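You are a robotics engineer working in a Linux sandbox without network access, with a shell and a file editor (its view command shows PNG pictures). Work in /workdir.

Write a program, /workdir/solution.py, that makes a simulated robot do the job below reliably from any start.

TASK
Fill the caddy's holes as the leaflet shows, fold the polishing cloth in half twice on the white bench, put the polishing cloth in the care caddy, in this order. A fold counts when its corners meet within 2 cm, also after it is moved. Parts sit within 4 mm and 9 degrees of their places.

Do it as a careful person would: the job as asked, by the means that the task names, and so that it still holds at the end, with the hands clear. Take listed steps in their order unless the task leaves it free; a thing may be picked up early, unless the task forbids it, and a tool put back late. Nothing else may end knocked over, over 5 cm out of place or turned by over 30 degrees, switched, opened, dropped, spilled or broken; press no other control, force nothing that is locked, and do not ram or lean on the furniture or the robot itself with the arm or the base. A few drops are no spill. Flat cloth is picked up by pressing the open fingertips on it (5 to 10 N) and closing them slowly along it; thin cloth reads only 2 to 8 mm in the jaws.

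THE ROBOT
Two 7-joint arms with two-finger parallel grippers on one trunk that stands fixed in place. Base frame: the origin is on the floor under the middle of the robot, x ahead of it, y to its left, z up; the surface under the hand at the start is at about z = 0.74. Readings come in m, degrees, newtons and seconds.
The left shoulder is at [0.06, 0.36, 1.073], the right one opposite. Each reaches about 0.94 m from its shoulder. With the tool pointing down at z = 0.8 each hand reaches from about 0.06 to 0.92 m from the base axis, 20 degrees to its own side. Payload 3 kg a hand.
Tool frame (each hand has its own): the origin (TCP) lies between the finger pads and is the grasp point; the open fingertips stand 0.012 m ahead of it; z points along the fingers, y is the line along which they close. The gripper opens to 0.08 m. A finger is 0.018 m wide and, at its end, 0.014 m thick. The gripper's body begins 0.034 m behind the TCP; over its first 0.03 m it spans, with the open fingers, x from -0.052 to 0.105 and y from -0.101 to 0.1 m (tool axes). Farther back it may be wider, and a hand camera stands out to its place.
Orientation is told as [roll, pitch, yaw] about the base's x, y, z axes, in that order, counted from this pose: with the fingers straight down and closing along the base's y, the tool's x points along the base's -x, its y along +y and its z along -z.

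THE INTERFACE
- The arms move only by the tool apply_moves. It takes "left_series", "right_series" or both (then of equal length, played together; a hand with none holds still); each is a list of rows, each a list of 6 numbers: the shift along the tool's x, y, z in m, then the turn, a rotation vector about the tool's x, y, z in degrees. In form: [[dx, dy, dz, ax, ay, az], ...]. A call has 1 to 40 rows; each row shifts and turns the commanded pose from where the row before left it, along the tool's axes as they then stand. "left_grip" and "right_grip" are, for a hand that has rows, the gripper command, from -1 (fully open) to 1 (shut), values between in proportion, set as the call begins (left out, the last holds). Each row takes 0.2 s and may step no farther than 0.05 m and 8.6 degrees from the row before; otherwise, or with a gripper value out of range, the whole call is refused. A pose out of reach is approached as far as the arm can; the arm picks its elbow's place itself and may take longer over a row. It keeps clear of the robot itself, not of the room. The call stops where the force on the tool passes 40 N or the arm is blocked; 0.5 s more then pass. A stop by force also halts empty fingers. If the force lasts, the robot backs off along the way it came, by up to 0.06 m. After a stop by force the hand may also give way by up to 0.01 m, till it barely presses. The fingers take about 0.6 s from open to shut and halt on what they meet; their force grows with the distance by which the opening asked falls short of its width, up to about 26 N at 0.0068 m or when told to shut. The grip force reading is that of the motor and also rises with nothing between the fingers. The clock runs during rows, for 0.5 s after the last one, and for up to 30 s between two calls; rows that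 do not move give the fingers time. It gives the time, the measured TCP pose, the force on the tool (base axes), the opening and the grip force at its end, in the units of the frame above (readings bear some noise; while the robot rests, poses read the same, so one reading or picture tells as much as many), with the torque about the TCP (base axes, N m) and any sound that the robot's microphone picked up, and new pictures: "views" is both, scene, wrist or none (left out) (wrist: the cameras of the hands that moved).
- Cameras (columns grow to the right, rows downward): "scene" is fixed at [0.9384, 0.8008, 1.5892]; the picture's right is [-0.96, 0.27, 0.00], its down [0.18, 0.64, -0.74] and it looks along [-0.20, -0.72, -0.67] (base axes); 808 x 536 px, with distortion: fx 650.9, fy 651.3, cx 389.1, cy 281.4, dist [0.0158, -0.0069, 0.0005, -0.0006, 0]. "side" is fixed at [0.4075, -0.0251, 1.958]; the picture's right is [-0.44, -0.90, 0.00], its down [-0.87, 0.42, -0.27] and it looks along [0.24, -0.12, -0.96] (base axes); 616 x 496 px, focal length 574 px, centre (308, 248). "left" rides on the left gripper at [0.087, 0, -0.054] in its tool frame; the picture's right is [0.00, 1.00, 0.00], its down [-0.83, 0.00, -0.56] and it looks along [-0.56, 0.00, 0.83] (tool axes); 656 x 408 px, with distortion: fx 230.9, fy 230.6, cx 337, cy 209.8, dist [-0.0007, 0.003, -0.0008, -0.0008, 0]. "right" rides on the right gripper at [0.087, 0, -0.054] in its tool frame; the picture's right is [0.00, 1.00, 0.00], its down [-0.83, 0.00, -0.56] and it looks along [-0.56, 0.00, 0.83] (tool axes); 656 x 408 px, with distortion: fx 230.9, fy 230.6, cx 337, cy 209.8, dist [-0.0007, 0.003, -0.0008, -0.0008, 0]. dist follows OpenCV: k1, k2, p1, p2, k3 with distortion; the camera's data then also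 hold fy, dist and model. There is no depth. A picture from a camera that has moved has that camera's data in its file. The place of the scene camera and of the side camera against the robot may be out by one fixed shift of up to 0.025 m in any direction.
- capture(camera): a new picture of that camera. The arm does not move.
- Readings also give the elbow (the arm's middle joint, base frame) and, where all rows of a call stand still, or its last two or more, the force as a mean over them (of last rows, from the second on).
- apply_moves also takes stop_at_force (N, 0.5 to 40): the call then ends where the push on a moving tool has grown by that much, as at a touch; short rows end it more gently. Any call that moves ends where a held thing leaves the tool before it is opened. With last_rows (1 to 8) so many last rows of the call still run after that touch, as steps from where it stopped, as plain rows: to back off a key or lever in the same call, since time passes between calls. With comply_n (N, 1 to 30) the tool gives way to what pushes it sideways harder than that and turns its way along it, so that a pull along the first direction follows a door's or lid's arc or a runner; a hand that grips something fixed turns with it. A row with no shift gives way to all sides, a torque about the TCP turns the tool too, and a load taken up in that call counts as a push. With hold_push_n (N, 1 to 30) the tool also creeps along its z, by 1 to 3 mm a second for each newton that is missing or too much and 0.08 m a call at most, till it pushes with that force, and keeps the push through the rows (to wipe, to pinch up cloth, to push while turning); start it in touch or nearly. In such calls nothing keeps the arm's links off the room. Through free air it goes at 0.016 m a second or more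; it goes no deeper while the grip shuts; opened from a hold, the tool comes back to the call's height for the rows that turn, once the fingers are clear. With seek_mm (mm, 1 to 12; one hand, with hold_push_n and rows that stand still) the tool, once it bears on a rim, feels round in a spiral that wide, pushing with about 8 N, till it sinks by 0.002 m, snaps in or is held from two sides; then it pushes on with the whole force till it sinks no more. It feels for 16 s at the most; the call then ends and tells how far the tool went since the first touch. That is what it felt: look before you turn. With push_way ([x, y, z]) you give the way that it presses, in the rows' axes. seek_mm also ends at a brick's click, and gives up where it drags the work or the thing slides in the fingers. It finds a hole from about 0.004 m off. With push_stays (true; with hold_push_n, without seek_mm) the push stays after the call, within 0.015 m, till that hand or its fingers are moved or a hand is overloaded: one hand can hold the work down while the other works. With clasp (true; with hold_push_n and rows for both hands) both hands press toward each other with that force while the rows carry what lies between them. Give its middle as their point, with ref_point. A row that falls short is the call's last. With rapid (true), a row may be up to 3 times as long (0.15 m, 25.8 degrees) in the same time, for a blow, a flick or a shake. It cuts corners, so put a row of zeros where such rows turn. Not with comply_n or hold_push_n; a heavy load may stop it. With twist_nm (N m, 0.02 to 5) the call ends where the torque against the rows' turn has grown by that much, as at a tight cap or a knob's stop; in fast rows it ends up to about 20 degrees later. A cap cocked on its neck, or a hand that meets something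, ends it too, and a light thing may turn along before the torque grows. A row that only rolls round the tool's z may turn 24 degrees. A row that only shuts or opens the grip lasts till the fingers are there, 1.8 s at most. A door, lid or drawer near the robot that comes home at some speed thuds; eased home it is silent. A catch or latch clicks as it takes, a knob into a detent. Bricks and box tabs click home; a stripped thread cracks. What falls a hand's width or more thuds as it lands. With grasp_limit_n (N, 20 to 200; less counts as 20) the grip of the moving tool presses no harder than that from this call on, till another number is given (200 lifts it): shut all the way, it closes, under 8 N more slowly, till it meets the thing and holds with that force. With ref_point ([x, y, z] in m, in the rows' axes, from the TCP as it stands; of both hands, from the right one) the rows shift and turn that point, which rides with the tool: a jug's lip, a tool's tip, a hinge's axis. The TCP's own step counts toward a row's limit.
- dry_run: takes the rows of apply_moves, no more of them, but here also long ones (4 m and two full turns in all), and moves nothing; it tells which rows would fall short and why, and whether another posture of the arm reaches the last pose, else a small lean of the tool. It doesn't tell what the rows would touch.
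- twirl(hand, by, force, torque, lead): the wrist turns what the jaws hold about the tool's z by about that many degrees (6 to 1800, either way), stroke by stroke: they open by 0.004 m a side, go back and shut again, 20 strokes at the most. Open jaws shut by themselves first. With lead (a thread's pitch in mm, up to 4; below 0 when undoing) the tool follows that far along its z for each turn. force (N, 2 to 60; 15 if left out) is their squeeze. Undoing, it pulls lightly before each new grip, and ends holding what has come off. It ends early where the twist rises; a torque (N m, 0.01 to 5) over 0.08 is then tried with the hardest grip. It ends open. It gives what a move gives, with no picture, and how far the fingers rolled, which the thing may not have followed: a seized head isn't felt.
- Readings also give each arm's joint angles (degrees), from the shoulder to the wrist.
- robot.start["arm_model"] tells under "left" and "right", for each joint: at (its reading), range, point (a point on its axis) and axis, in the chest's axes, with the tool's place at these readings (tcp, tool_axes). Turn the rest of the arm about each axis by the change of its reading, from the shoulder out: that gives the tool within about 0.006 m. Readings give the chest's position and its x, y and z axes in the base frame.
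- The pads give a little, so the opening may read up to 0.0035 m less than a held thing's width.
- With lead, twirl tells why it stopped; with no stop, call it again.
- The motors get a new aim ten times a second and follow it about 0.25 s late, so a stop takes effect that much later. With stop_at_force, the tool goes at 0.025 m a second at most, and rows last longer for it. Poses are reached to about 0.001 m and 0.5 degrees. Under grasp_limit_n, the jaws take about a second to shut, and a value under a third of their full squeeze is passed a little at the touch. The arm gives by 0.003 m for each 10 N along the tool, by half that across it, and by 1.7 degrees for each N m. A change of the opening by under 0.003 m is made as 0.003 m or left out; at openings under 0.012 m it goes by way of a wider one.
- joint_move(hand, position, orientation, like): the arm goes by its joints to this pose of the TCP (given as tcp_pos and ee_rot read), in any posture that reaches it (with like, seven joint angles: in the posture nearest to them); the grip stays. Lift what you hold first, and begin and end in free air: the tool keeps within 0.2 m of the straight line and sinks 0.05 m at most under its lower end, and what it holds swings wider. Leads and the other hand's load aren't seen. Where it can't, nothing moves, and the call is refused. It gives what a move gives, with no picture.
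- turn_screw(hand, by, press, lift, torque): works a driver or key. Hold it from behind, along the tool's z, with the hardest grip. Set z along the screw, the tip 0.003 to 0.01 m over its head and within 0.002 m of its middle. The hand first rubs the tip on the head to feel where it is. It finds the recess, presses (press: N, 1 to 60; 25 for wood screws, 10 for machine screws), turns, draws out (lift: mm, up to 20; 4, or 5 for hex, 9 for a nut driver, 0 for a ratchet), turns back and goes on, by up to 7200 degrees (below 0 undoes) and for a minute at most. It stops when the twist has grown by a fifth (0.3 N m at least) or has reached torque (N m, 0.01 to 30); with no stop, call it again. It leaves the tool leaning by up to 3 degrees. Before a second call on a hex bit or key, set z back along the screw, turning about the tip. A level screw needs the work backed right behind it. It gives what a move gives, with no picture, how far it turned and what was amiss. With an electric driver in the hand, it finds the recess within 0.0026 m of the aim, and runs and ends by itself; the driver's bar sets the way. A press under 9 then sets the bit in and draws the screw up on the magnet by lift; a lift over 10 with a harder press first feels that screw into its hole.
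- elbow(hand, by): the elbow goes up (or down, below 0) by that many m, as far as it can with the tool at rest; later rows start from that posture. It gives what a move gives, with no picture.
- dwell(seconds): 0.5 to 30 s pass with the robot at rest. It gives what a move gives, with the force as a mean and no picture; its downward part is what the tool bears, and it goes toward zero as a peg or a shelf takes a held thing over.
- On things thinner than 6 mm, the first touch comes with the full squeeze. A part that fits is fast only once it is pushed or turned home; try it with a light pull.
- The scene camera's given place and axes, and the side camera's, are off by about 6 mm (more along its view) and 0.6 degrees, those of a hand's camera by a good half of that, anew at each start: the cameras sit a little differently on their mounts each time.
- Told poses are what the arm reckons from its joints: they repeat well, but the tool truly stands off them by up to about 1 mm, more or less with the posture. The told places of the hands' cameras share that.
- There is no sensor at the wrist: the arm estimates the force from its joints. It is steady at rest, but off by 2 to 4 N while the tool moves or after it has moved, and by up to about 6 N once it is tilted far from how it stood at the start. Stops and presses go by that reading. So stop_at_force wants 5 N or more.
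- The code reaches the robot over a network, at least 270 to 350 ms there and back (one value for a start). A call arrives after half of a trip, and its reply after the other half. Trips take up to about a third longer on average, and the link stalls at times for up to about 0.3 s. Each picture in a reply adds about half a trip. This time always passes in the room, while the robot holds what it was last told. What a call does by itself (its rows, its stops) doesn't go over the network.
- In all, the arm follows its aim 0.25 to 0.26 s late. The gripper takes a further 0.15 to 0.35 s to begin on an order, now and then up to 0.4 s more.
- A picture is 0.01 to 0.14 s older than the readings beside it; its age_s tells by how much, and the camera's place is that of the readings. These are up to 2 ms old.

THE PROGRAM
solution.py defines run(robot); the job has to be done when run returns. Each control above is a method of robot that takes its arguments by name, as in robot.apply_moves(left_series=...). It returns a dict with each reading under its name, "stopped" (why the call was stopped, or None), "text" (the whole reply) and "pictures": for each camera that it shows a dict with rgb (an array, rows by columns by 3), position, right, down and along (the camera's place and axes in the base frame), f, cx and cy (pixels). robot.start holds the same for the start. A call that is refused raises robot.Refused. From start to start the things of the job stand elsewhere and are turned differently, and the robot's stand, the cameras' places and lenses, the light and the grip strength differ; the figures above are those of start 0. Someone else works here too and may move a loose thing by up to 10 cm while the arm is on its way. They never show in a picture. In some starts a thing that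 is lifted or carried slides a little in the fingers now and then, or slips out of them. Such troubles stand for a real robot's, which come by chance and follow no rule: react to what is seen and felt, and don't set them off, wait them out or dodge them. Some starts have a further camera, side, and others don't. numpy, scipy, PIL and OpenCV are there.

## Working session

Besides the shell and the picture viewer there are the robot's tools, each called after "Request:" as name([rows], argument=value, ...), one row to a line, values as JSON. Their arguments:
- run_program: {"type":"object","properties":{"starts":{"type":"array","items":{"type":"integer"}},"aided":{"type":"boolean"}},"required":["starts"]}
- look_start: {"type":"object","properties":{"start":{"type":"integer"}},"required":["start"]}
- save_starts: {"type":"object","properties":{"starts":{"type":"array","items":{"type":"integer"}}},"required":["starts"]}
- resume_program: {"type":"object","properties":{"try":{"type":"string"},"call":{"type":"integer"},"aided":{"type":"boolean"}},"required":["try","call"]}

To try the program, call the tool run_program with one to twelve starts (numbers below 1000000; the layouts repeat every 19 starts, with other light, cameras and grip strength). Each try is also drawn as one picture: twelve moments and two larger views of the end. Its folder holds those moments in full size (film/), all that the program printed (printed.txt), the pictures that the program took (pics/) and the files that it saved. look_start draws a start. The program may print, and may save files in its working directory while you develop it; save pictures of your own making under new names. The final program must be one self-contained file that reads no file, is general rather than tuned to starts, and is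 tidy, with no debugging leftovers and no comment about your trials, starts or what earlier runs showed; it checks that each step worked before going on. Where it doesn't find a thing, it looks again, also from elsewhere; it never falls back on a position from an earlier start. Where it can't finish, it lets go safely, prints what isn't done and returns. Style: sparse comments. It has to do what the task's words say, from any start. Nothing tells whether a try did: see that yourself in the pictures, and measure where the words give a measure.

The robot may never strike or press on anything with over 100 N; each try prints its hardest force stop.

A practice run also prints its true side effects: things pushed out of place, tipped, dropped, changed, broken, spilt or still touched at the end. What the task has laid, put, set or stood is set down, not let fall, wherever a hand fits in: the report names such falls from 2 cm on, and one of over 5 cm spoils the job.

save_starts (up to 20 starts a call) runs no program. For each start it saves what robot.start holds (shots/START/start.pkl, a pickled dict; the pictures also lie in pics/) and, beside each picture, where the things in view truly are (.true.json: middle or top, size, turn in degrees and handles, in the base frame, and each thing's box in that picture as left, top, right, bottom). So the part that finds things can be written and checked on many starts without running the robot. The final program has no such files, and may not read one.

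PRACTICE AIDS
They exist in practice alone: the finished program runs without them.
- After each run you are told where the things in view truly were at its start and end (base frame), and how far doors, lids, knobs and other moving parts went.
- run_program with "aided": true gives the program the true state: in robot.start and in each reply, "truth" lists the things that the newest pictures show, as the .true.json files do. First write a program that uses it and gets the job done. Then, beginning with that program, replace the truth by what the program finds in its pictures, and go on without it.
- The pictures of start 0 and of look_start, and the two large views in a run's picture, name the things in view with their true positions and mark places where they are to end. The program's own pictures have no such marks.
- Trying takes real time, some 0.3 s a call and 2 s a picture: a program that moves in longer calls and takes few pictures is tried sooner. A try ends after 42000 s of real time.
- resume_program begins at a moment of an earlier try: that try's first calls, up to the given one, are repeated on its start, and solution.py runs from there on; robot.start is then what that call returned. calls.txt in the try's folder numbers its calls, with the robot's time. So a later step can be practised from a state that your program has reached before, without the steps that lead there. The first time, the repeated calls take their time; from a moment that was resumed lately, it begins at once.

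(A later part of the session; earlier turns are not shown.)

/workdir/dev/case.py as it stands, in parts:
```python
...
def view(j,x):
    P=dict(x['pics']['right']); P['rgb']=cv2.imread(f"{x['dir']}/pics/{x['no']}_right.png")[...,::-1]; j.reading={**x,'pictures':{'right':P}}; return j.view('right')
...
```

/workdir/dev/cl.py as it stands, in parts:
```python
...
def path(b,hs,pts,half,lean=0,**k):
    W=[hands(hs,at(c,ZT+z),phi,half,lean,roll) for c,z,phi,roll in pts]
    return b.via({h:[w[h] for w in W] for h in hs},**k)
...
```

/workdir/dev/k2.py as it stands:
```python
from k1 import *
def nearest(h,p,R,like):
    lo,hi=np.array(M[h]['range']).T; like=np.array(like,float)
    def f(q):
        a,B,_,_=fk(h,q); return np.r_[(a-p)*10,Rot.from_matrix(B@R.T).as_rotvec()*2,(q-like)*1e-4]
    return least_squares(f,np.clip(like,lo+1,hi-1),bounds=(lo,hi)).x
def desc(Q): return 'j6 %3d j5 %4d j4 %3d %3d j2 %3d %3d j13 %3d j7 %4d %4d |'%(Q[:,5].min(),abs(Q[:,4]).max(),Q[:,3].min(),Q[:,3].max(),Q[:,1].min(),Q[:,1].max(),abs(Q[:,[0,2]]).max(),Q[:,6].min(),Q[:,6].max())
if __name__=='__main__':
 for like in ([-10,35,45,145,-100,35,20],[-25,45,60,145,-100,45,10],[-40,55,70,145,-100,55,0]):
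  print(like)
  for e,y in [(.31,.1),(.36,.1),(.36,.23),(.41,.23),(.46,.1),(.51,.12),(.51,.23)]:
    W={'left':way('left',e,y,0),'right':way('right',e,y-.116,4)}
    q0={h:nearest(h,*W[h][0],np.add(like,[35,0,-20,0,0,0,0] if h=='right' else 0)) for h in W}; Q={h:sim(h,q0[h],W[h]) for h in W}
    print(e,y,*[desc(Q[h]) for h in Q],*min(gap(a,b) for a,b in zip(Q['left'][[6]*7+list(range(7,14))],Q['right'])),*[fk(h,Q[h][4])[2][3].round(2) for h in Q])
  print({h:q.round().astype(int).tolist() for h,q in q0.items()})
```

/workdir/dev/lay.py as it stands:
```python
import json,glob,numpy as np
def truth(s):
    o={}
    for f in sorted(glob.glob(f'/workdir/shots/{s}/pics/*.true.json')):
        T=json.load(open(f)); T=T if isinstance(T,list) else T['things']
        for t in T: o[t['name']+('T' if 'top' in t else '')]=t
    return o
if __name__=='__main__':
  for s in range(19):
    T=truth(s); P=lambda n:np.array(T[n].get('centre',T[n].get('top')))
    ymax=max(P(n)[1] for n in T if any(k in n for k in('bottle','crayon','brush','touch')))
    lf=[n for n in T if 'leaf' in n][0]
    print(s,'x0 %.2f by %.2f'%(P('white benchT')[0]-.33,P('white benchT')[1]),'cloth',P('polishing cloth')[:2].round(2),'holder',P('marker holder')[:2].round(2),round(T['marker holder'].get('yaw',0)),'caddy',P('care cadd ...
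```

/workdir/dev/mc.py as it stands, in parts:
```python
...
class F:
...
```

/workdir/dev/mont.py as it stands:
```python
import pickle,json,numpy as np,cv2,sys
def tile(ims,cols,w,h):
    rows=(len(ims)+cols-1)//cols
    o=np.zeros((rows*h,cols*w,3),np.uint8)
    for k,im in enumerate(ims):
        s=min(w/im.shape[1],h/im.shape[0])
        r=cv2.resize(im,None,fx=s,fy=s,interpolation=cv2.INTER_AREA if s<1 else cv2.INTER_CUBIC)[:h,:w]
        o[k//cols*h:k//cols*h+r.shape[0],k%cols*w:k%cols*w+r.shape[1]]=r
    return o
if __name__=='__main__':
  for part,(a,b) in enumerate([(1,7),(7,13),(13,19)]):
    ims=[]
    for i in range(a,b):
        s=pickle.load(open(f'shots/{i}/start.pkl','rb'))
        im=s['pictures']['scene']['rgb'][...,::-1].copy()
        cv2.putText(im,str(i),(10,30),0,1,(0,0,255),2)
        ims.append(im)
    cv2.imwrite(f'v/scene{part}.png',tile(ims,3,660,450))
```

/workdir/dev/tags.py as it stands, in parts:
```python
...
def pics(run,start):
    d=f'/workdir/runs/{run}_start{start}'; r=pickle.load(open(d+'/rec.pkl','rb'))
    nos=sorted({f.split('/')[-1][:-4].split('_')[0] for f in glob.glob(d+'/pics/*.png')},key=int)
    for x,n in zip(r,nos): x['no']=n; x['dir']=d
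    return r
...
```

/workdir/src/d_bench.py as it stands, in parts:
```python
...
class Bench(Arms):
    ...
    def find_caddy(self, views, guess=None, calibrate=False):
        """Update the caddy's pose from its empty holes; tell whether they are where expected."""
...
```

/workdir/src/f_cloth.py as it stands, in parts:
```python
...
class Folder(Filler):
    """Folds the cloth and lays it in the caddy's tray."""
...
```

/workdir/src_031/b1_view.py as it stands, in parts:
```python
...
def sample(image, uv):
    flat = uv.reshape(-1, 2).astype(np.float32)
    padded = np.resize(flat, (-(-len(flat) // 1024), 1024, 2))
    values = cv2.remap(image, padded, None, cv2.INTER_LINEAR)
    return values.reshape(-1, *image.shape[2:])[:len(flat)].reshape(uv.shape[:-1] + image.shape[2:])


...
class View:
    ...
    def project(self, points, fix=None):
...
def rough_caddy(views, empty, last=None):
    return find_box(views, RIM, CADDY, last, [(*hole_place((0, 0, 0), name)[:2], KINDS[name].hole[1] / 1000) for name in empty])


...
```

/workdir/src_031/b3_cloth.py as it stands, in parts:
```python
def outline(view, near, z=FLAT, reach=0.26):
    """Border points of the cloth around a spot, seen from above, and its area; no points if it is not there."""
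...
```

View /workdir/v/a2.png

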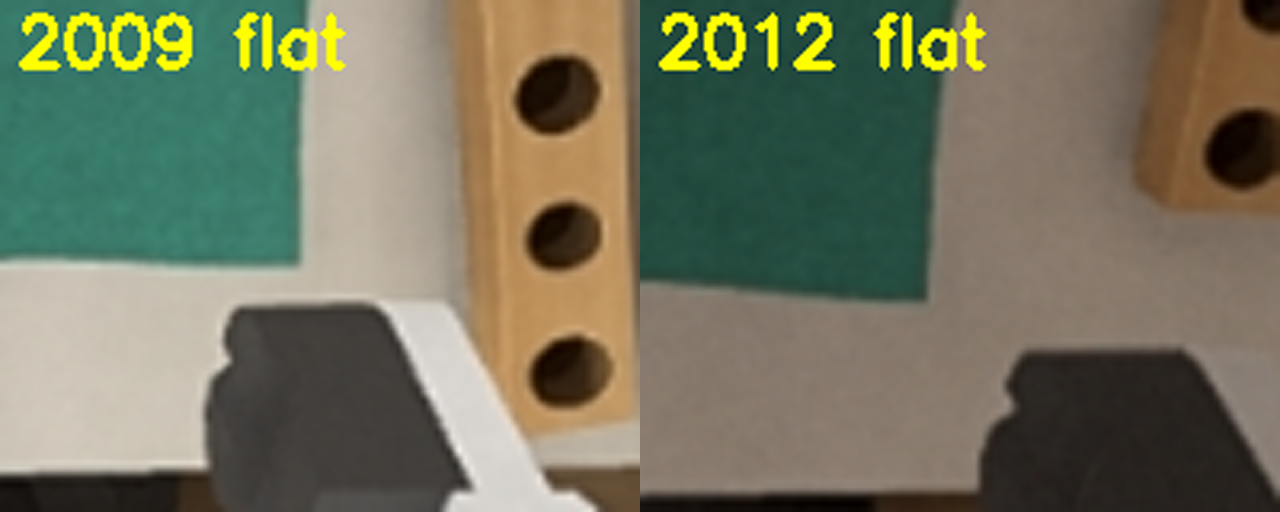

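```bash
cd /workdir; cat dev/dbg.py | head -90; sed -n 1,40p dev/tags.py; head -30 dev/mc.py; cat dev/far2.py
```

```text
import os, pickle, time, traceback  #D
np.set_printoptions(precision=4, suppress=True, linewidth=200)  #D
def L(*a): print(*a, file=open('log.txt', 'a'))  #D
def mm(v): return np.round(np.asarray(v) * 1000, 1).tolist()  #D
class DBG:  #D
    T = {}; rec = []; tag = ''  #D
    @staticmethod  #D
    def see(r):  #D
        for t in r.get('truth') or []: DBG.T[t['name'] + ('T' if 'top' in t else '')] = t  #D
        if r.get('pictures'):  #D
            DBG.rec.append({'tag': DBG.tag, 'truth': dict(DBG.T), 'seen': [t['name'] for t in r.get('truth') or []], 'pics': {c: {k: v for k, v in p.items() if k != 'rgb'} for c, p in r['pictures'].items()}, **{k: v for k, v in r.items() if k.startswith(('left_', 'right_'))}})  #D
            pickle.dump(DBG.rec, open('rec.pkl', 'wb'))  #D
    @staticmethod  #D
    def call(r, rows):  #D
        DBG.see(r)  #D
        for h in rows: L(' ', DBG.tag, h[0], r[h + '_tcp_pos'], r[h + '_ee_rot'], 'F', r[h + '_contact_force'], 'w', r[h + '_grip_width'], r['clock'], 'J', np.round(r[h + '_joint angles']).astype(int).tolist(), '!! ' + r['stopped'] if r['stopped'] else '', [l for l in r['text'].split('\n') if 'sound' in l or 'heard' in l] or '')  #D
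    @staticmethod  #D
    def true(name): return next(t for n, t in DBG.T.items() if all(w in n for w in name.split()) and ('holder' in name or 'holder' not in n) and 'centre' in t)  #D
    @staticmethod  #D
    def part(tag, name, foot, axis, q):  #D
        try: t = DBG.true(name); e = mm(foot + axis * height(name) / 2 - t['centre']), t['tilt']  #D
        except Exception: e = foot  #D
        L('#', tag, name, e, None if axis is None else round(axis[2], 2), round(q, 2))  #D
    @staticmethod  #D
    def hole(name, p):  #D
        if DBG.T: t = DBG.true('caddy'); L('# hole', name, mm((p - hole_place((*t['centre'][:2], t['yaw'] + 90), name))[:2]))  #D
    @staticmethod  #D
    def place(name, p):  #D
        if DBG.T and p is not None: t = DBG.true(name); p = mm(p[:2] - t['centre'][:2]), round((p[2] - t['yaw']) % 180 - 90, 1)  #D
        L('# place', DBG.tag, name, p, round(float(DBG.box), 2))  #D
    @staticmethod  #D
    def edge(): return DBG.T['white benchT']['top'][0] - .35 if DBG.T else 0  #D
    @staticmethod  #D
    def cloth(tag, seen=None, origin=None):  #D
        mi = lambda v: str(np.round(np.asarray(v) * 1000).astype(int).tolist()).replace(' ', '')  #D
        T = DBG.T.get('polishing cloth')  #D
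        if not T: return L('##', tag, '' if seen is None else mi(seen[:, :2]))  #D
        C = np.array(T['own_corners']); D = max(norm(a - c) for a in C for c in C)  #D
        if tag == 'flat': return L('## flat', mi((seen - C)[:, :2]))  #D
        if tag == 'strip': return L('## strip near', mi(C[[1, 2]] - seen[0]), 'far', mi(C[[0, 3]] - seen[3]), 'over', mi(DBG.edge() - C[[1, 2], 0]), 'seen', mi((seen - seen[0])[1:, :2]), mi(seen[0, 1]))  #D
        L('##', tag, mi(C - (at(C[3], .741) if origin is None else origin)), T['top_z'], T['lies_open'], 'D', mi(D))  #D
    @staticmethod  #D
    def peek(job, hands):  #D
        if DBG.T: job.rest(hands, 1, views='wrist')  #D
    @staticmethod  #D
    def begin(job, steps):  #D
        no = int(os.getcwd().split('start')[-1]); V = VAR[no % len(VAR)]; globals().update(V); L(V)  #D
        real, left = job.has_cloth, dict(FAIL)  #D
        def has_cloth(hands, layers):  #D
            if DBG.tag == 'scoop' and layers in left:  #D
                left[layers] -= 1  #D
                if left[layers] == 0: L('# note retry exercised', layers); return False  #D
            return real(hands, layers)  #D
        job.has_cloth = has_cloth  #D
        DBG.tag = 'start'; DBG.see(job.robot.start); DBG.tag = 'survey'  #D
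        if not CLOTH: return steps[:1]  #D
        return steps if PARTS else [('look', job.survey)] + steps[1:]  #D
    @staticmethod  #D
    def drop(job, hand, name, p, R, load):  #D
        if name not in DROP: return  #D
        share = DROP.pop(name); here, B = job.pose(hand); q = at(here + (p - here) * share, p[2]); rng = np.random.default_rng(int(q[0] * 1e5))  #D
        while not clear(q, B, load, job.balls(name)): q = q + Z * 0.01  #D
        job.travel(hand, q, B, load); B = about(heading(rng.uniform(0, 360)), 24) @ B; job.go(hand, q, B)  #D
        job.rest([hand], 1, grip=0.06); job.shift([hand], Z * 0.08); job.rest([hand], 1, grip=0.0); L('# DROPPED', name, q)  #D
# tags.py OUT cols w RUN tag:cam[:k][:crop] starts...
import sys,cv2,glob,pickle,numpy as np
sys.path.insert(0,'/workdir/dev')
from mont import tile
def pics(run,start):
    d=f'/workdir/runs/{run}_start{start}'; r=pickle.load(open(d+'/rec.pkl','rb'))
    nos=sorted({f.split('/')[-1][:-4].split('_')[0] for f in glob.glob(d+'/pics/*.png')},key=int)
    for x,n in zip(r,nos): x['no']=n; x['dir']=d
    return r
def get(run,start,tag,cam,k=-1):
    c=[x for x in pics(run,start) if x['tag']==tag and cam in x['pics']]
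    if not c or k>=len(c): return None
    return c[k],cv2.imread(f"{c[k]['dir']}/pics/{c[k]['no']}_{cam}.png")
if __name__=='__main__':
    out,cols,w,run=sys.argv[1],int(sys.argv[2]),int(sys.argv[3]),sys.argv[4]; ims=[]
    for s in sys.argv[6:]:
        for spec in sys.argv[5].split(','):
            p=spec.split(':'); g=get(run,s,p[0],p[1],int(p[2]) if len(p)>2 and p[2] else -1)
            im=g[1] if g else np.zeros((408,656,3),np.uint8)
            if len(p)>3: x0,y0,x1,y1=map(int,p[3].split('.')); im=cv2.resize(im[y0:y1,x0:x1],None,fx=2,fy=2,interpolation=cv2.INTER_CUBIC)
            cv2.putText(im,f'{s} {p[0]}',(5,20),0,0.7,(0,255,255),2); ims.append(im)
    cv2.imwrite(out,tile(ims,cols,w,int(w*ims[0].shape[0]/ims[0].shape[1])))
# lying-part planner on random poses: python dev/mc.py N
import sys,pickle,os,numpy as np,importlib.util,collections
sys.path.insert(0,'/workdir/dev')
from lay import truth
sp=importlib.util.spec_from_file_location('s','/workdir/solution.py'); m=importlib.util.module_from_spec(sp); sp.loader.exec_module(m); m.L=lambda *a:m.__dict__.update(last=a)
class F:
    class Refused(Exception): pass
    def __init__(s,n): s.start=pickle.load(open(f'/workdir/shots/{n%19}/start.pkl','rb'))
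    def dry_run(s,**k): return {'text':'every row is in reach'}
def job(n,name):
    T=truth(n%19); j=m.Filler(F(n)); f=lambda k:next(t for q,t in T.items() if all(w in q for w in k.split()) and 'centre' in t and ('holder' in k)==('holder' in q))
    j.edge=T['white benchT']['top'][0]-.35; c=T['care caddy']; j.caddy=np.r_[c['centre'][:2],c['yaw']+90]; h=T['marker holder']; j.holder=np.r_[h['centre'][:2],h['yaw']+90]
    N=list(m.KINDS); j.seated=N[:N.index(name)]; j.parts={k:(np.array(f(k)['centre'])-m.Z*m.height(k)/2,m.Z) for k in N[N.index(name):]}; j.cloth=np.array(T['polishing cloth']['centre']); return j
if __name__=='__main__':
    rng=np.random.default_rng(0); C=collections.Counter()
    for i in range(int(sys.argv[1])):
        name=list(m.KINDS)[i%6]; n=rng.integers(19); j=job(n,name); B=j.balls(name); p0=j.parts[name][0]
        for _ in range(100):
            u=rng.random()**3; c=p0+(m.at(j.caddy,0)-p0)*u+rng.normal(size=3)*.05; ax=m.heading(rng.uniform(0,360)); loc=(c-m.at(j.caddy,0))@m.about(m.Z,j.caddy[2])
            tray=abs(loc[:2]).max()<.13; foot=m.at(c,(m.TRAY if tray else m.BENCH)+m.radius(name))-ax*m.height(name)/2; own=m.part_balls(name,foot,ax); low=B.copy(); low[(low[:,3]==.002),2]=foot[2]
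            if c[0]>j.edge+.02 and (m.norm(own[:,None,:3]-low[:,:3])-own[:,3:]-low[:,3]).min()>0: break
        j.parts[name]=(foot,ax)
        try: assert j.plan(name,True); g=m.last[-1]; r='hole' if g[2]==m.SOCKET else 'stand' if g[2]==m.BENCH else 'relay'
        except AssertionError:
            def ok(b,w=.022): return any(m.stances(h,foot,ax,g,b) for h in m.HANDS for g in m.grips(name,ax))
            flat=B[B[:,3]<=.002]
            r='dest' if ok(B) else 'narrow' if ok(B,.008) else 'parts' if ok(flat,.008) else 'walls' if ok(B[-1:]) else 'reach'
        C[name,'tray' if tray else 'bench',r]+=1
    D=collections.Counter()
    for k,v in C.items(): D[k[1:]]+=v
import sys,glob; sys.path.insert(0,'/workdir/dev')
from case import *
m.L=lambda *a:None
for run in sys.argv[1:]:
  for d in sorted(glob.glob(f'/workdir/runs/{run}_start*')):
    s=d.split('start')[-1]; r=pics(run,s); j=m.Folder(F(int(s))); V=[view(j,x) for x in r[:6]]; j.find_caddy(V,m.rough_caddy(V,m.KINDS),True); e=m.find_edge(V); et=r[0]['truth']['white benchT']['top'][0]-.35; out=[]
    for x in r:
        if x['tag'] in('square','edge','strip') and 'right' in x['pics']:
            v=view(j,x); T=x['truth']['polishing cloth']; C=np.array(T['own_corners']); b,a=m.outline(v,np.array(T['centre']))
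            if a<.005: continue
            c=m.corners(b,0)
            if x['tag']=='strip':
                y=c[0,1]-m.INSET; o=[]
                for yy in (y,y-m.SPAN):
                    q=b[abs(b[:,1]-yy)<.008,0]; o.append('%.0f/%.0f'%((e-q.min())*1000,(m.SIDE-q.max()+e)*1000))
                out.append('S '+' '.join(o)+' t%.0f'%((et-C[1,0])*1000)); continue
            if x['tag']=='square':
                u=m.unit(c[3]-c[0]); n=np.cross(m.Z,u); q=(b-(c[0]+c[3])/2); band=abs(q@u-.0)<.02; size=np.ptp(q[band]@n)
                band=abs(q@u-.03)<.008; s2=np.ptp(q[band]@n); band=abs(q@u+.03)<.008; s3=np.ptp(q[band]@n); out.append('size %.0f %.0f %.0f'%(size*1000,s2*1000,s3*1000)); continue
            y=(c[0,1]+c[1,1])/2; band=abs(b[:,1]-y-.0)<.02; b2=abs(b[:,1]-y-.03)<.008
            out.append('%.0f/%.0f/%.0f t%.0f,%.0f'%((e-b[b2,0].min())*1000,(size-b[band,0].max()+e)*1000,(.15-b[b2,0].max()+e)*1000,np.hypot(et-C[0,0],C[0,2]-.741)*1000,np.hypot(et-C[3,0],C[3,2]-.741)*1000))
    print(s,' | '.join(out[:6]))
```

```bash
cd /workdir; cat > dev/margin.py <<'E'
import sys,glob; sys.path.insert(0,'/workdir/dev')
from case import *
m.L=lambda *a:None
for run in sys.argv[1:]:
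  for d in sorted(glob.glob(f'/workdir/runs/{run}_start*')):
    s=d.split('start')[-1]; r=pics(run,s)
    if not any(x['tag']=='flat' for x in r): continue
    j=m.Folder(F(int(s))); V=[view(j,x) for x in r[:6]]; j.find_caddy(V,m.rough_caddy(V,m.KINDS),True); out=[]
    for x in r:
        if x['tag'] in('flat','square','edge','strip','end') and 'right' in x['pics']:
            v=view(j,x); T=x['truth']['polishing cloth']; b,a=m.outline(v,np.array(T['centre']))
            if a<.005: continue
            D=cv2.distanceTransform(np.uint8(v.free),cv2.DIST_L2,3); uv=v.project(b); g=m.sample(D,uv)
            out.append('%s%.0f'%(x['tag'][:2],g.min())+('(%s top %d)'%(np.round((b.mean(0)-x['right_tcp_pos'])[:2]*1000).astype(int),uv[:,1].min()) if x['tag']=='flat' else ''))
            if s=='2009' and x['tag']=='flat':
                im=np.uint8(np.clip(v.rgb[...,::-1]*170,0,255)); im[v.free==0,2]=255; cv2.imwrite('/workdir/v/a3.png',cv2.resize(im[220:300,380:480],None,fx=6,fy=6,interpolation=cv2.INTER_NEAREST))
    print(s,'L%d'%(int(s)%19),' '.join(out))
E
python dev/margin.py 031 032 035
```

```text
1520 L0 fl6([ 14 -10] top 66) st36 sq42 ed43 ed44 ed48 ed53 ed67
1522 L2 fl5([12 -6] top 79) st39 sq41 ed39 ed41 en34
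1523 L3 fl9([21 15] top 64) st41 st34 sq47 ed46 ed44 en56
1524 L4 fl8([13 -7] top 75) fl5([16  0] top 74) st39 sq44 ed44 ed43 en42
1527 L7 fl15([12 -6] top 67) st44 sq44 ed46 ed48 en50
1529 L9 fl7([10 -9] top 73) st37 st33 sq33 ed35 ed38 en45
1531 L11 fl8([ 29 -16] top 68) st36 sq35 ed37 ed35 ed40 ed40 ed45 ed69
1532 L12 fl0([-36   1] top 111) fl4([20  0] top 73) st41 st37 st38 st38 sq41 ed37 ed42 ed41 ed41 ed41 ed42 ed42 ed41 ed41 ed42 en57
1534 L14 fl3([ 13 -20] top 76) st38 sq37 ed41 ed41 en43
1535 L15 fl7([19 -6] top 65) st38 sq46 ed47 ed47 en50
1536 L16 fl21([81 44] top 23) fl8([35 14] top 61) st1 st1 sq2 ed15 ed16 en39
1537 L17 fl4([ 8 -4] top 78) st36 sq40 ed42 ed43 en50
1900 L0 fl12([ 19 -11] top 66) st38 sq39 ed40 ed40 en45
1901 L1 fl8([14  3] top 73) st40 sq39 ed40 ed42 ed43 en44
1902 L2 fl1([ 5 -6] top 83) st39 sq40 ed43 en43
1903 L3 fl8([20 10] top 66) st41 st39 sq42 ed43 ed44 en47
1905 L5 fl14([ 20 -26] top 71) st45 sq42 ed47 ed46 ed46 ed52 en54
1906 L6 fl3([15 -6] top 78) st38 sq38 ed41 en46
1908 L8 fl12([54 31] top 47) st21 sq17 ed38 en46
1910 L10 fl7([ 11 -11] top 76) st42 sq41 ed42 en49
1913 L13 fl27([42 30] top 43) st36 sq23 ed43 ed44 en39
1915 L15 fl5([14 -4] top 78) st40 st35 st36 sq41 ed39 en44
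2009 L14 fl0([  9 -15] top 79) st31 sq34 ed34 ed38 ed41 ed40 ed40 en36
2010 L15 fl1([12 -2] top 78) fl4([ 17 -23] top 74) fl7([20  0] top 72) st39 st33 sq37 ed36 en45
2011 L16 fl19([75 39] top 26) fl7([53 28] top 42) fl4([35 13] top 57) st1 sq2 ed11
2012 L17 fl8([  8 -10] top 76) st39 st54 st33 sq43 ed47 en52
2013 L18 fl2([ 7 -8] top 70) st11 sq7 ed33 en32 en44
```

View /workdir/v/a3.png

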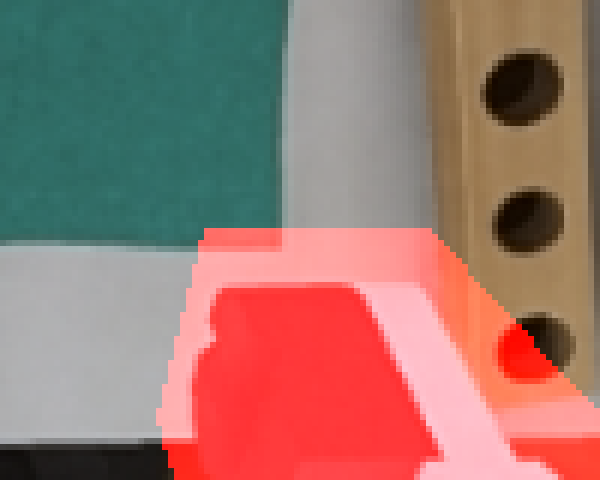

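```bash
cd /workdir; python dev/tags.py v/a1.png 3 520 035 "strip:right,square:right,edge:right" 2011 2013; grep "strip\|square\| edge" runs/035_start2011/log.txt | cut -c1-200; sed -n 1,200p dev/fake2.py
```

```text
  strip l [0.7144, 0.3945, 0.9811] [0.0, -0.4, -90.1] F [0.9, -1.8, 0.8] w 0.0502 341.8 J [-61, 59, 80, 96, -59, 78, -61]  
  strip l [0.5003, 0.4793, 1.0601] [0.1, 0.1, -59.8] F [0.7, -0.4, 0.5] w 0.08 345.2 J [-113, 54, 112, 133, -50, 80, -36]  
  strip r [0.5717, 0.1296, 1.0005] [0.1, 19.9, 89.9] F [1.5, -0.8, 1.2] w 0.0794 347.9 J [18, 60, 61, 57, -58, 104, -25]  
## strip near [[3,0,0],[-1,-4,-6]] far [[2,1,-1],[-3,-10,-1]] over [11,15] seen [[-6,-146],[302,-149],[304,0]] 248
# over [14.8, 13.8] skew -0.3 edge err 0.1
  square l [0.6753, 0.2393, 0.9611] [0.1, -5.0, -89.9] F [1.7, -0.5, -0.9] w 0.04 391.2 J [-54, 62, 83, 105, -61, 74, -45]  
  square l [0.5009, 0.4806, 1.0587] [-0.3, -0.2, -60.3] F [-0.3, -0.2, 0.3] w 0.08 394.8 J [-110, 59, 111, 132, -53, 84, -35]  
  square r [0.57, 0.1501, 0.9495] [0.1, 20.0, 89.8] F [1.3, 0.1, -1.6] w 0.08 398.1 J [22, 64, 58, 54, -58, 101, -24]  
## square [[5,10,1],[0,6,2],[-3,5,3],[0,0,0]] 0.759 0.27 D 11
  edge r [0.5283, 0.1791, 0.9496] [-0.2, 19.9, 90.1] F [1.6, -1.1, -1.5] w 0.08 417.1 J [29, 58, 46, 57, -46, 96, -23]  
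## edge 23.8 skew 0.7 [[-27,49,-10],[-25,44,-5],[-24,40,-4],[-17,44,-8]] 0.759 0.27 D 11
# cloth phase on a joint-level stand-in with made-up outlines: python dev/fake2.py STARTS
import sys,pickle,os,numpy as np,importlib.util
sys.path.insert(0,'/workdir/dev')
from lay import truth
from k2 import step,nearest,fk,gap,caps
src=open('/workdir/dev/fake.py').read(); exec(src[src.index('from scipy'):src.index('os.makedirs')].replace('n=int(sys.argv[1])',''))
sp=importlib.util.spec_from_file_location('s','/workdir/solution.py'); m=importlib.util.module_from_spec(sp); sp.loader.exec_module(m)
class G(F):
    def __init__(s): F.__init__(s); s.q={h:np.array(s.start[h+'_joint angles']) for h in m.HANDS}; s.bad={}; s.g={}; s.low=(9,); s.wide=0; s.j4=(0,)
    def note(s,h):
        q=s.q[h]; cp=caps(h,q); s.low=min(s.low,*[(round(min(cp[k][0][2],cp[k][1][2])-cp[k][2],3),k,h,m.DBG.tag) for k in('up','fore')]); s.wide=max(s.wide,round(abs(cp['fore'][0][1]),2))
        s.j4=max(s.j4,(round(q[3]),h,m.DBG.tag))
        for k,b in (('j6',q[5]<12),('j5',abs(q[4])>155),('j4',q[3]>171 or q[3]<15),('j2',abs(q[1])>96),('j13',abs(q[[0,2]]).max()>155),('j7',not -200<q[6]<112)):
            if b: s.bad.setdefault(m.DBG.tag+' '+h[0],set()).add(k)
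    def apply_moves(s,**k):
        for i in range(len(k.get('left_series') or k['right_series'])):
            r=F.apply_moves(s,**{a:(v[i:i+1] if 'series' in a else v) for a,v in k.items()}); r['clock']-=.8
            for h in m.HANDS:
                if h+'_series' in k: s.q[h]=step(h,s.q[h],np.array(r[h+'_tcp_pos']),Rot.from_euler('xyz',r[h+'_ee_rot'],degrees=True).as_matrix()@R0,2); s.note(h); r[h+'_joint angles']=s.q[h]
            if i%3==0:
                g_=gap(s.q['left'],s.q['right'])
                if g_[0]<.03:
                    s.g[m.DBG.tag]=min(s.g.get(m.DBG.tag,(1,)),g_)
        if k.get('right_grip')==1 and len(k['right_series'])==3 and 'left_grip' not in k: r['right_grip_width']=.0036
        r['clock']+=.8; return r
    def joint_move(s,hand,position,orientation,like):
        s.q[hand]=nearest(hand,np.array(position),m.ori(orientation[2]),like); s.r[hand+'_joint angles']=s.q[hand]; return s.r
def poly(C): return np.vstack([np.linspace(a,b,200) for a,b in zip(C,np.roll(C,-1,0))])
def rect(x0,x1,y0,y1): return poly(np.array([[x0,y1,m.FLAT],[x0,y0,m.FLAT],[x1,y0,m.FLAT],[x1,y1,m.FLAT]]))
for n in map(int,sys.argv[1:]):
    os.makedirs(f'/tmp/f_start{n}',exist_ok=True); os.chdir(f'/tmp/f_start{n}'); open('log.txt','w'); T=truth(n%19); st={'shift':0}
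    def survey(j):
        st['j']=j; j.edge=T['white benchT']['top'][0]-.35; c=T['care caddy']; j.caddy=np.r_[c['centre'][:2],c['yaw']+90]; h=T['marker holder']; j.holder=np.r_[h['centre'][:2],h['yaw']+90]
        j.seated=list(m.KINDS); j.cloth=np.array(T['polishing cloth']['centre'])
    def outline(view,near,*a):
        j=st['j']; t=m.DBG.tag; e=j.edge; y=j.lane()
        if t=='flat': return poly(np.array(T['polishing cloth']['own_corners']))+st['shift'],.09
        if t=='strip': return rect(e-.021,e+.283,y,y+.15),.044
        if t=='lift': x=j.pose('left')[0][0]; return rect(x+.02,x+.185,y,y+.15),.02
        if t=='end': return rect(j.cloth[0]-.05,j.cloth[0]+.05,j.cloth[1]-.05,j.cloth[1]+.05),.022
        return rect(j.cloth[0]-.075,j.cloth[0]+.075,j.cloth[1]-.075,j.cloth[1]+.075),.022
    drag=m.Folder.drag
    def d2(j,p,yaw,to,turn=0):
        if m.DBG.tag=='flat': st['shift']=st['shift']+to-p
        drag(j,p,yaw,to,turn)
    m.Folder.survey=survey; m.outline=outline; m.unmoved=lambda *a:True; m.PARTS=False; m.Folder.drag=d2; m.View=lambda *a:None; m.Folder.renew=lambda *a:None; m.VAR=[{}]; m.rough_caddy=lambda v,e,l:l
    g=G(); m.run(g); m.Folder.drag=drag
    L=open('log.txt').read(); print(n,'lane %.3f'%st['j'].lane(),{k:' '.join(v) for k,v in g.bad.items()},{k:(float(v[0]),*v[1:]) for k,v in g.g.items()},g.low,g.j4,L[L.index('!! crash'):] if '!! crash' in L else L.split('\n')[-2])
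```

View /workdir/v/a1.png

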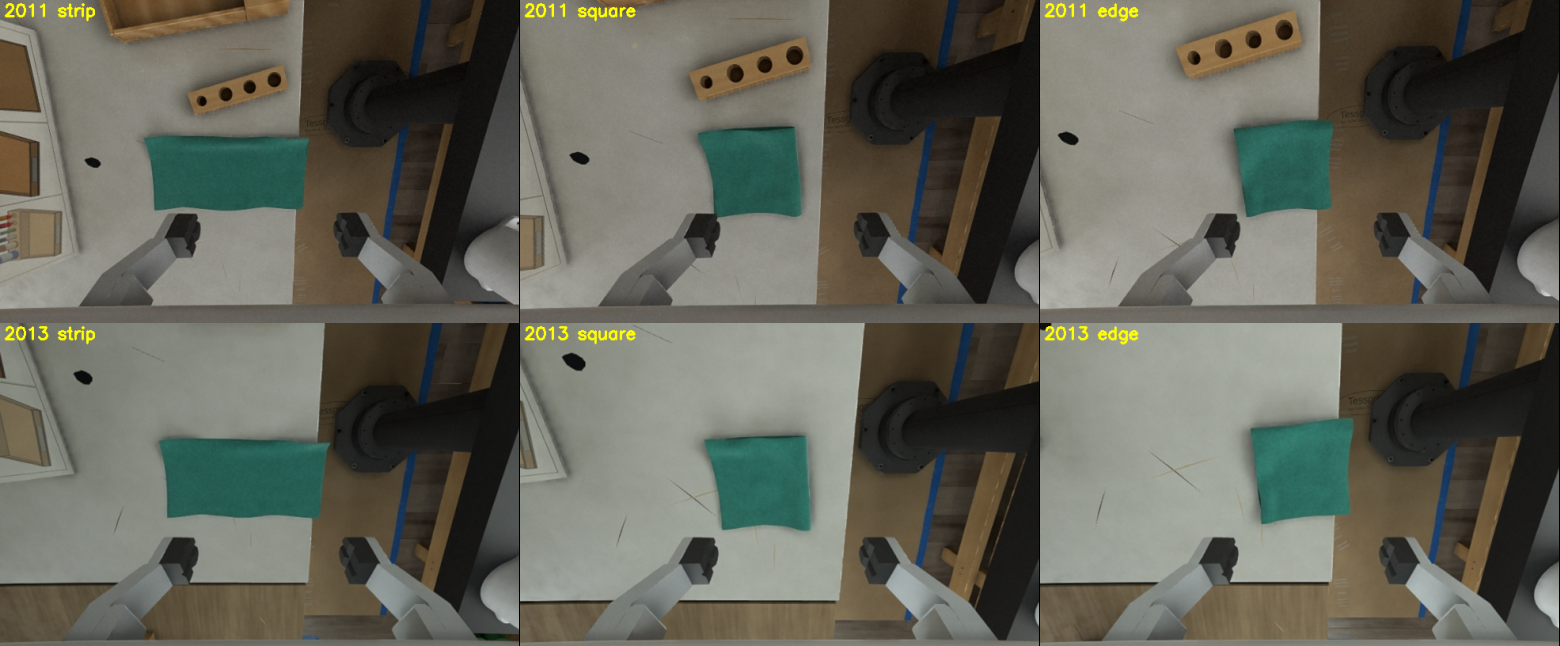

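```bash
cd /workdir; cat > dev/j4.py <<'E'
import sys,glob,re,collections
R=collections.defaultdict(dict)
for run in sys.argv[1:]:
  for d in sorted(glob.glob(f'/workdir/runs/{run}_start*')):
    s=int(d.split('start')[-1])
    for l in open(d+'/log.txt'):
        g=re.match(r'  (.*?) ([lr]) \[.* J \[(.*?)\]',l)
        if g:
            j=int(g[3].split(',')[3]); k=g[1]+' '+g[2]
            if j<55: R[s%19][k]=min(R[s%19].get(k,999),j)
for l in sorted(R): print(l,R[l])
E
python dev/j4.py 028 029 031 032 035; cat dev/k1.py | head -60; cat dev/k2.py | head -50
```

```text
0 {'in r': 53, 'up yellow crayon r': 53, 'square r': 51}
1 {'hover red crayon r': 46, 'down red crayon r': 40, 'carry red crayon r': 44}
3 {'carry polish bottle r': 36, 'up polish bottle r': 28}
5 {'search oil bottle r': 54, 'square r': 54}
7 {'carry polish bottle r': 45, 'carry brush r': 52}
8 {'up brush r': 52, 'pinch r': 51}
13 {'search brush r': 54, 'in r': 53, 'up yellow crayon r': 54, 'search yellow crayon r': 51}
14 {'carry brush r': 29, 'up brush r': 25, 'hover brush r': 48, 'down brush r': 40, 'square r': 52}
15 {'search polish bottle r': 49, 'search marker r': 51, 'pinch r': 52, 'loose r': 51}
16 {'hover oil bottle r': 47, 'down oil bottle r': 35, 'carry oil bottle r': 43, 'up oil bottle r': 45, 'hover yellow crayon r': 48, 'down yellow crayon r': 40, 'carry yellow crayon r': 45, 'search yellow crayon r': 54, 'pinch r': 53, 'hoist r': 53, 'drag r': 25, 'strip r': 54, 'square r': 54, 'hang r': 25, 'carry r': 6, 'tray r': 6, 'loose r': 6}
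17 {'square r': 54}
18 {'lay l': 54, 'loose l': 54, 'drag r': 49, 'tray r': 42}
import numpy as np,sys
from dik import *
from kin import about as ab
np.set_printoptions(linewidth=200)
X,Y=np.eye(3)[:2]
def side(h,roll=0,lean=0): return ab(Y,-roll)@ori(90 if h=='right' else -90,lean)
def tips(p,R): return p-.012*R[:,2],R
def way(h,e,y,lean,roll=28):
    R=side(h,roll,lean); a=R[:,1]*np.sign(R[0,1]); st=lambda o,z,w=.08:tips(np.array([e-.008-o,y,.7415+z])+a*w/2,R)
    U=side(h,0,lean); s=np.array([e-.008,y,.7415])
    return [st(.035,.08),st(.035,-.005),st(.022,-.025),st(0,.003),st(0,.003,0),tips(s+Z*.007,side(h,roll/2,lean)),tips(s+Z*.007,U)]+[tips(s+X*u+Z*z,U) for u,z in [(.005,.058),(.038,.124),(.07,.133),(.16,.116),(.23,.06),(.27,.01),(.27,.14)]]
def swivel(h,q,deg):
    q=np.array(q,float); p,R,_,_=fk(h,q)
    for i in range(int(abs(deg)/2)):
        J=jac(h,q)[2]; n=np.linalg.svd(J)[2][-1]; P=fk(h,q)[2]; ax=P[4]-P[0]; ax/=np.linalg.norm(ax); t=np.cross(ax,P[3]-P[0])
        d=(fk(h,q+n*.01)[2][3]-P[3])@t/(t@t)/np.radians(.01)
        q=step(h,q+n*2*np.sign(deg)/d,p,R,1)
    return q
def ready(h,p,R,deg):
    s=1 if h=='left' else -1
    q=step(h,[0,-5,0,125,0,60,0],np.array([.55,.36*s,1.06]),R); q=step(h,q,np.array(p),R)
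    a,b=swivel(h,q,deg),swivel(h,q,-deg); return a if fk(h,a)[2][3][1]*s>fk(h,b)[2][3][1]*s else b
def sim(h,q,W):
    Q=[]
    for p,R in W: q=step(h,q,p,R,12); Q.append(q)
    return np.array(Q)
if __name__=='__main__':
  for deg in (20,35,50,65):
    q0={h:ready(h,[.5,.25*s,.95],side(h),deg) for h,s in(('left',1),('right',-.6))}; print(deg,{h:q.round().astype(int).tolist() for h,q in q0.items()},[fk(h,q)[2][3].round(2) for h,q in q0.items()])
    for e,y in [(.31,.1),(.36,.1),(.36,.23),(.41,.1),(.41,.23),(.46,.1),(.46,.18),(.51,.12),(.51,.23)]:
        Q={'left':sim('left',q0['left'],way('left',e,y,0)),'right':sim('right',q0['right'],way('right',e,y-.116,8))}
        print(e,y,*['%s j6 %3d j5 %4d j4 %3d j2 %3d j13 %3d j7 %4d %4d |'%(h[0],Q[h][:,5].min(),abs(Q[h][:,4]).max(),Q[h][:,3].max(),abs(Q[h][:,1]).max(),abs(Q[h][:,[0,2]]).max(),Q[h][:,6].min(),Q[h][:,6].max()) for h in Q],min(gap(a,b) for a,b in zip(Q['left'][[6]*7+list(range(7,14))],Q['right'])))
from k1 import *
def nearest(h,p,R,like):
    lo,hi=np.array(M[h]['range']).T; like=np.array(like,float)
    def f(q):
        a,B,_,_=fk(h,q); return np.r_[(a-p)*10,Rot.from_matrix(B@R.T).as_rotvec()*2,(q-like)*1e-4]
    return least_squares(f,np.clip(like,lo+1,hi-1),bounds=(lo,hi)).x
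def desc(Q): return 'j6 %3d j5 %4d j4 %3d %3d j2 %3d %3d j13 %3d j7 %4d %4d |'%(Q[:,5].min(),abs(Q[:,4]).max(),Q[:,3].min(),Q[:,3].max(),Q[:,1].min(),Q[:,1].max(),abs(Q[:,[0,2]]).max(),Q[:,6].min(),Q[:,6].max())
if __name__=='__main__':
 for like in ([-10,35,45,145,-100,35,20],[-25,45,60,145,-100,45,10],[-40,55,70,145,-100,55,0]):
  print(like)
  for e,y in [(.31,.1),(.36,.1),(.36,.23),(.41,.23),(.46,.1),(.51,.12),(.51,.23)]:
    W={'left':way('left',e,y,0),'right':way('right',e,y-.116,4)}
    q0={h:nearest(h,*W[h][0],np.add(like,[35,0,-20,0,0,0,0] if h=='right' else 0)) for h in W}; Q={h:sim(h,q0[h],W[h]) for h in W}
    print(e,y,*[desc(Q[h]) for h in Q],*min(gap(a,b) for a,b in zip(Q['left'][[6]*7+list(range(7,14))],Q['right'])),*[fk(h,Q[h][4])[2][3].round(2) for h in Q])
  print({h:q.round().astype(int).tolist() for h,q in q0.items()})
```

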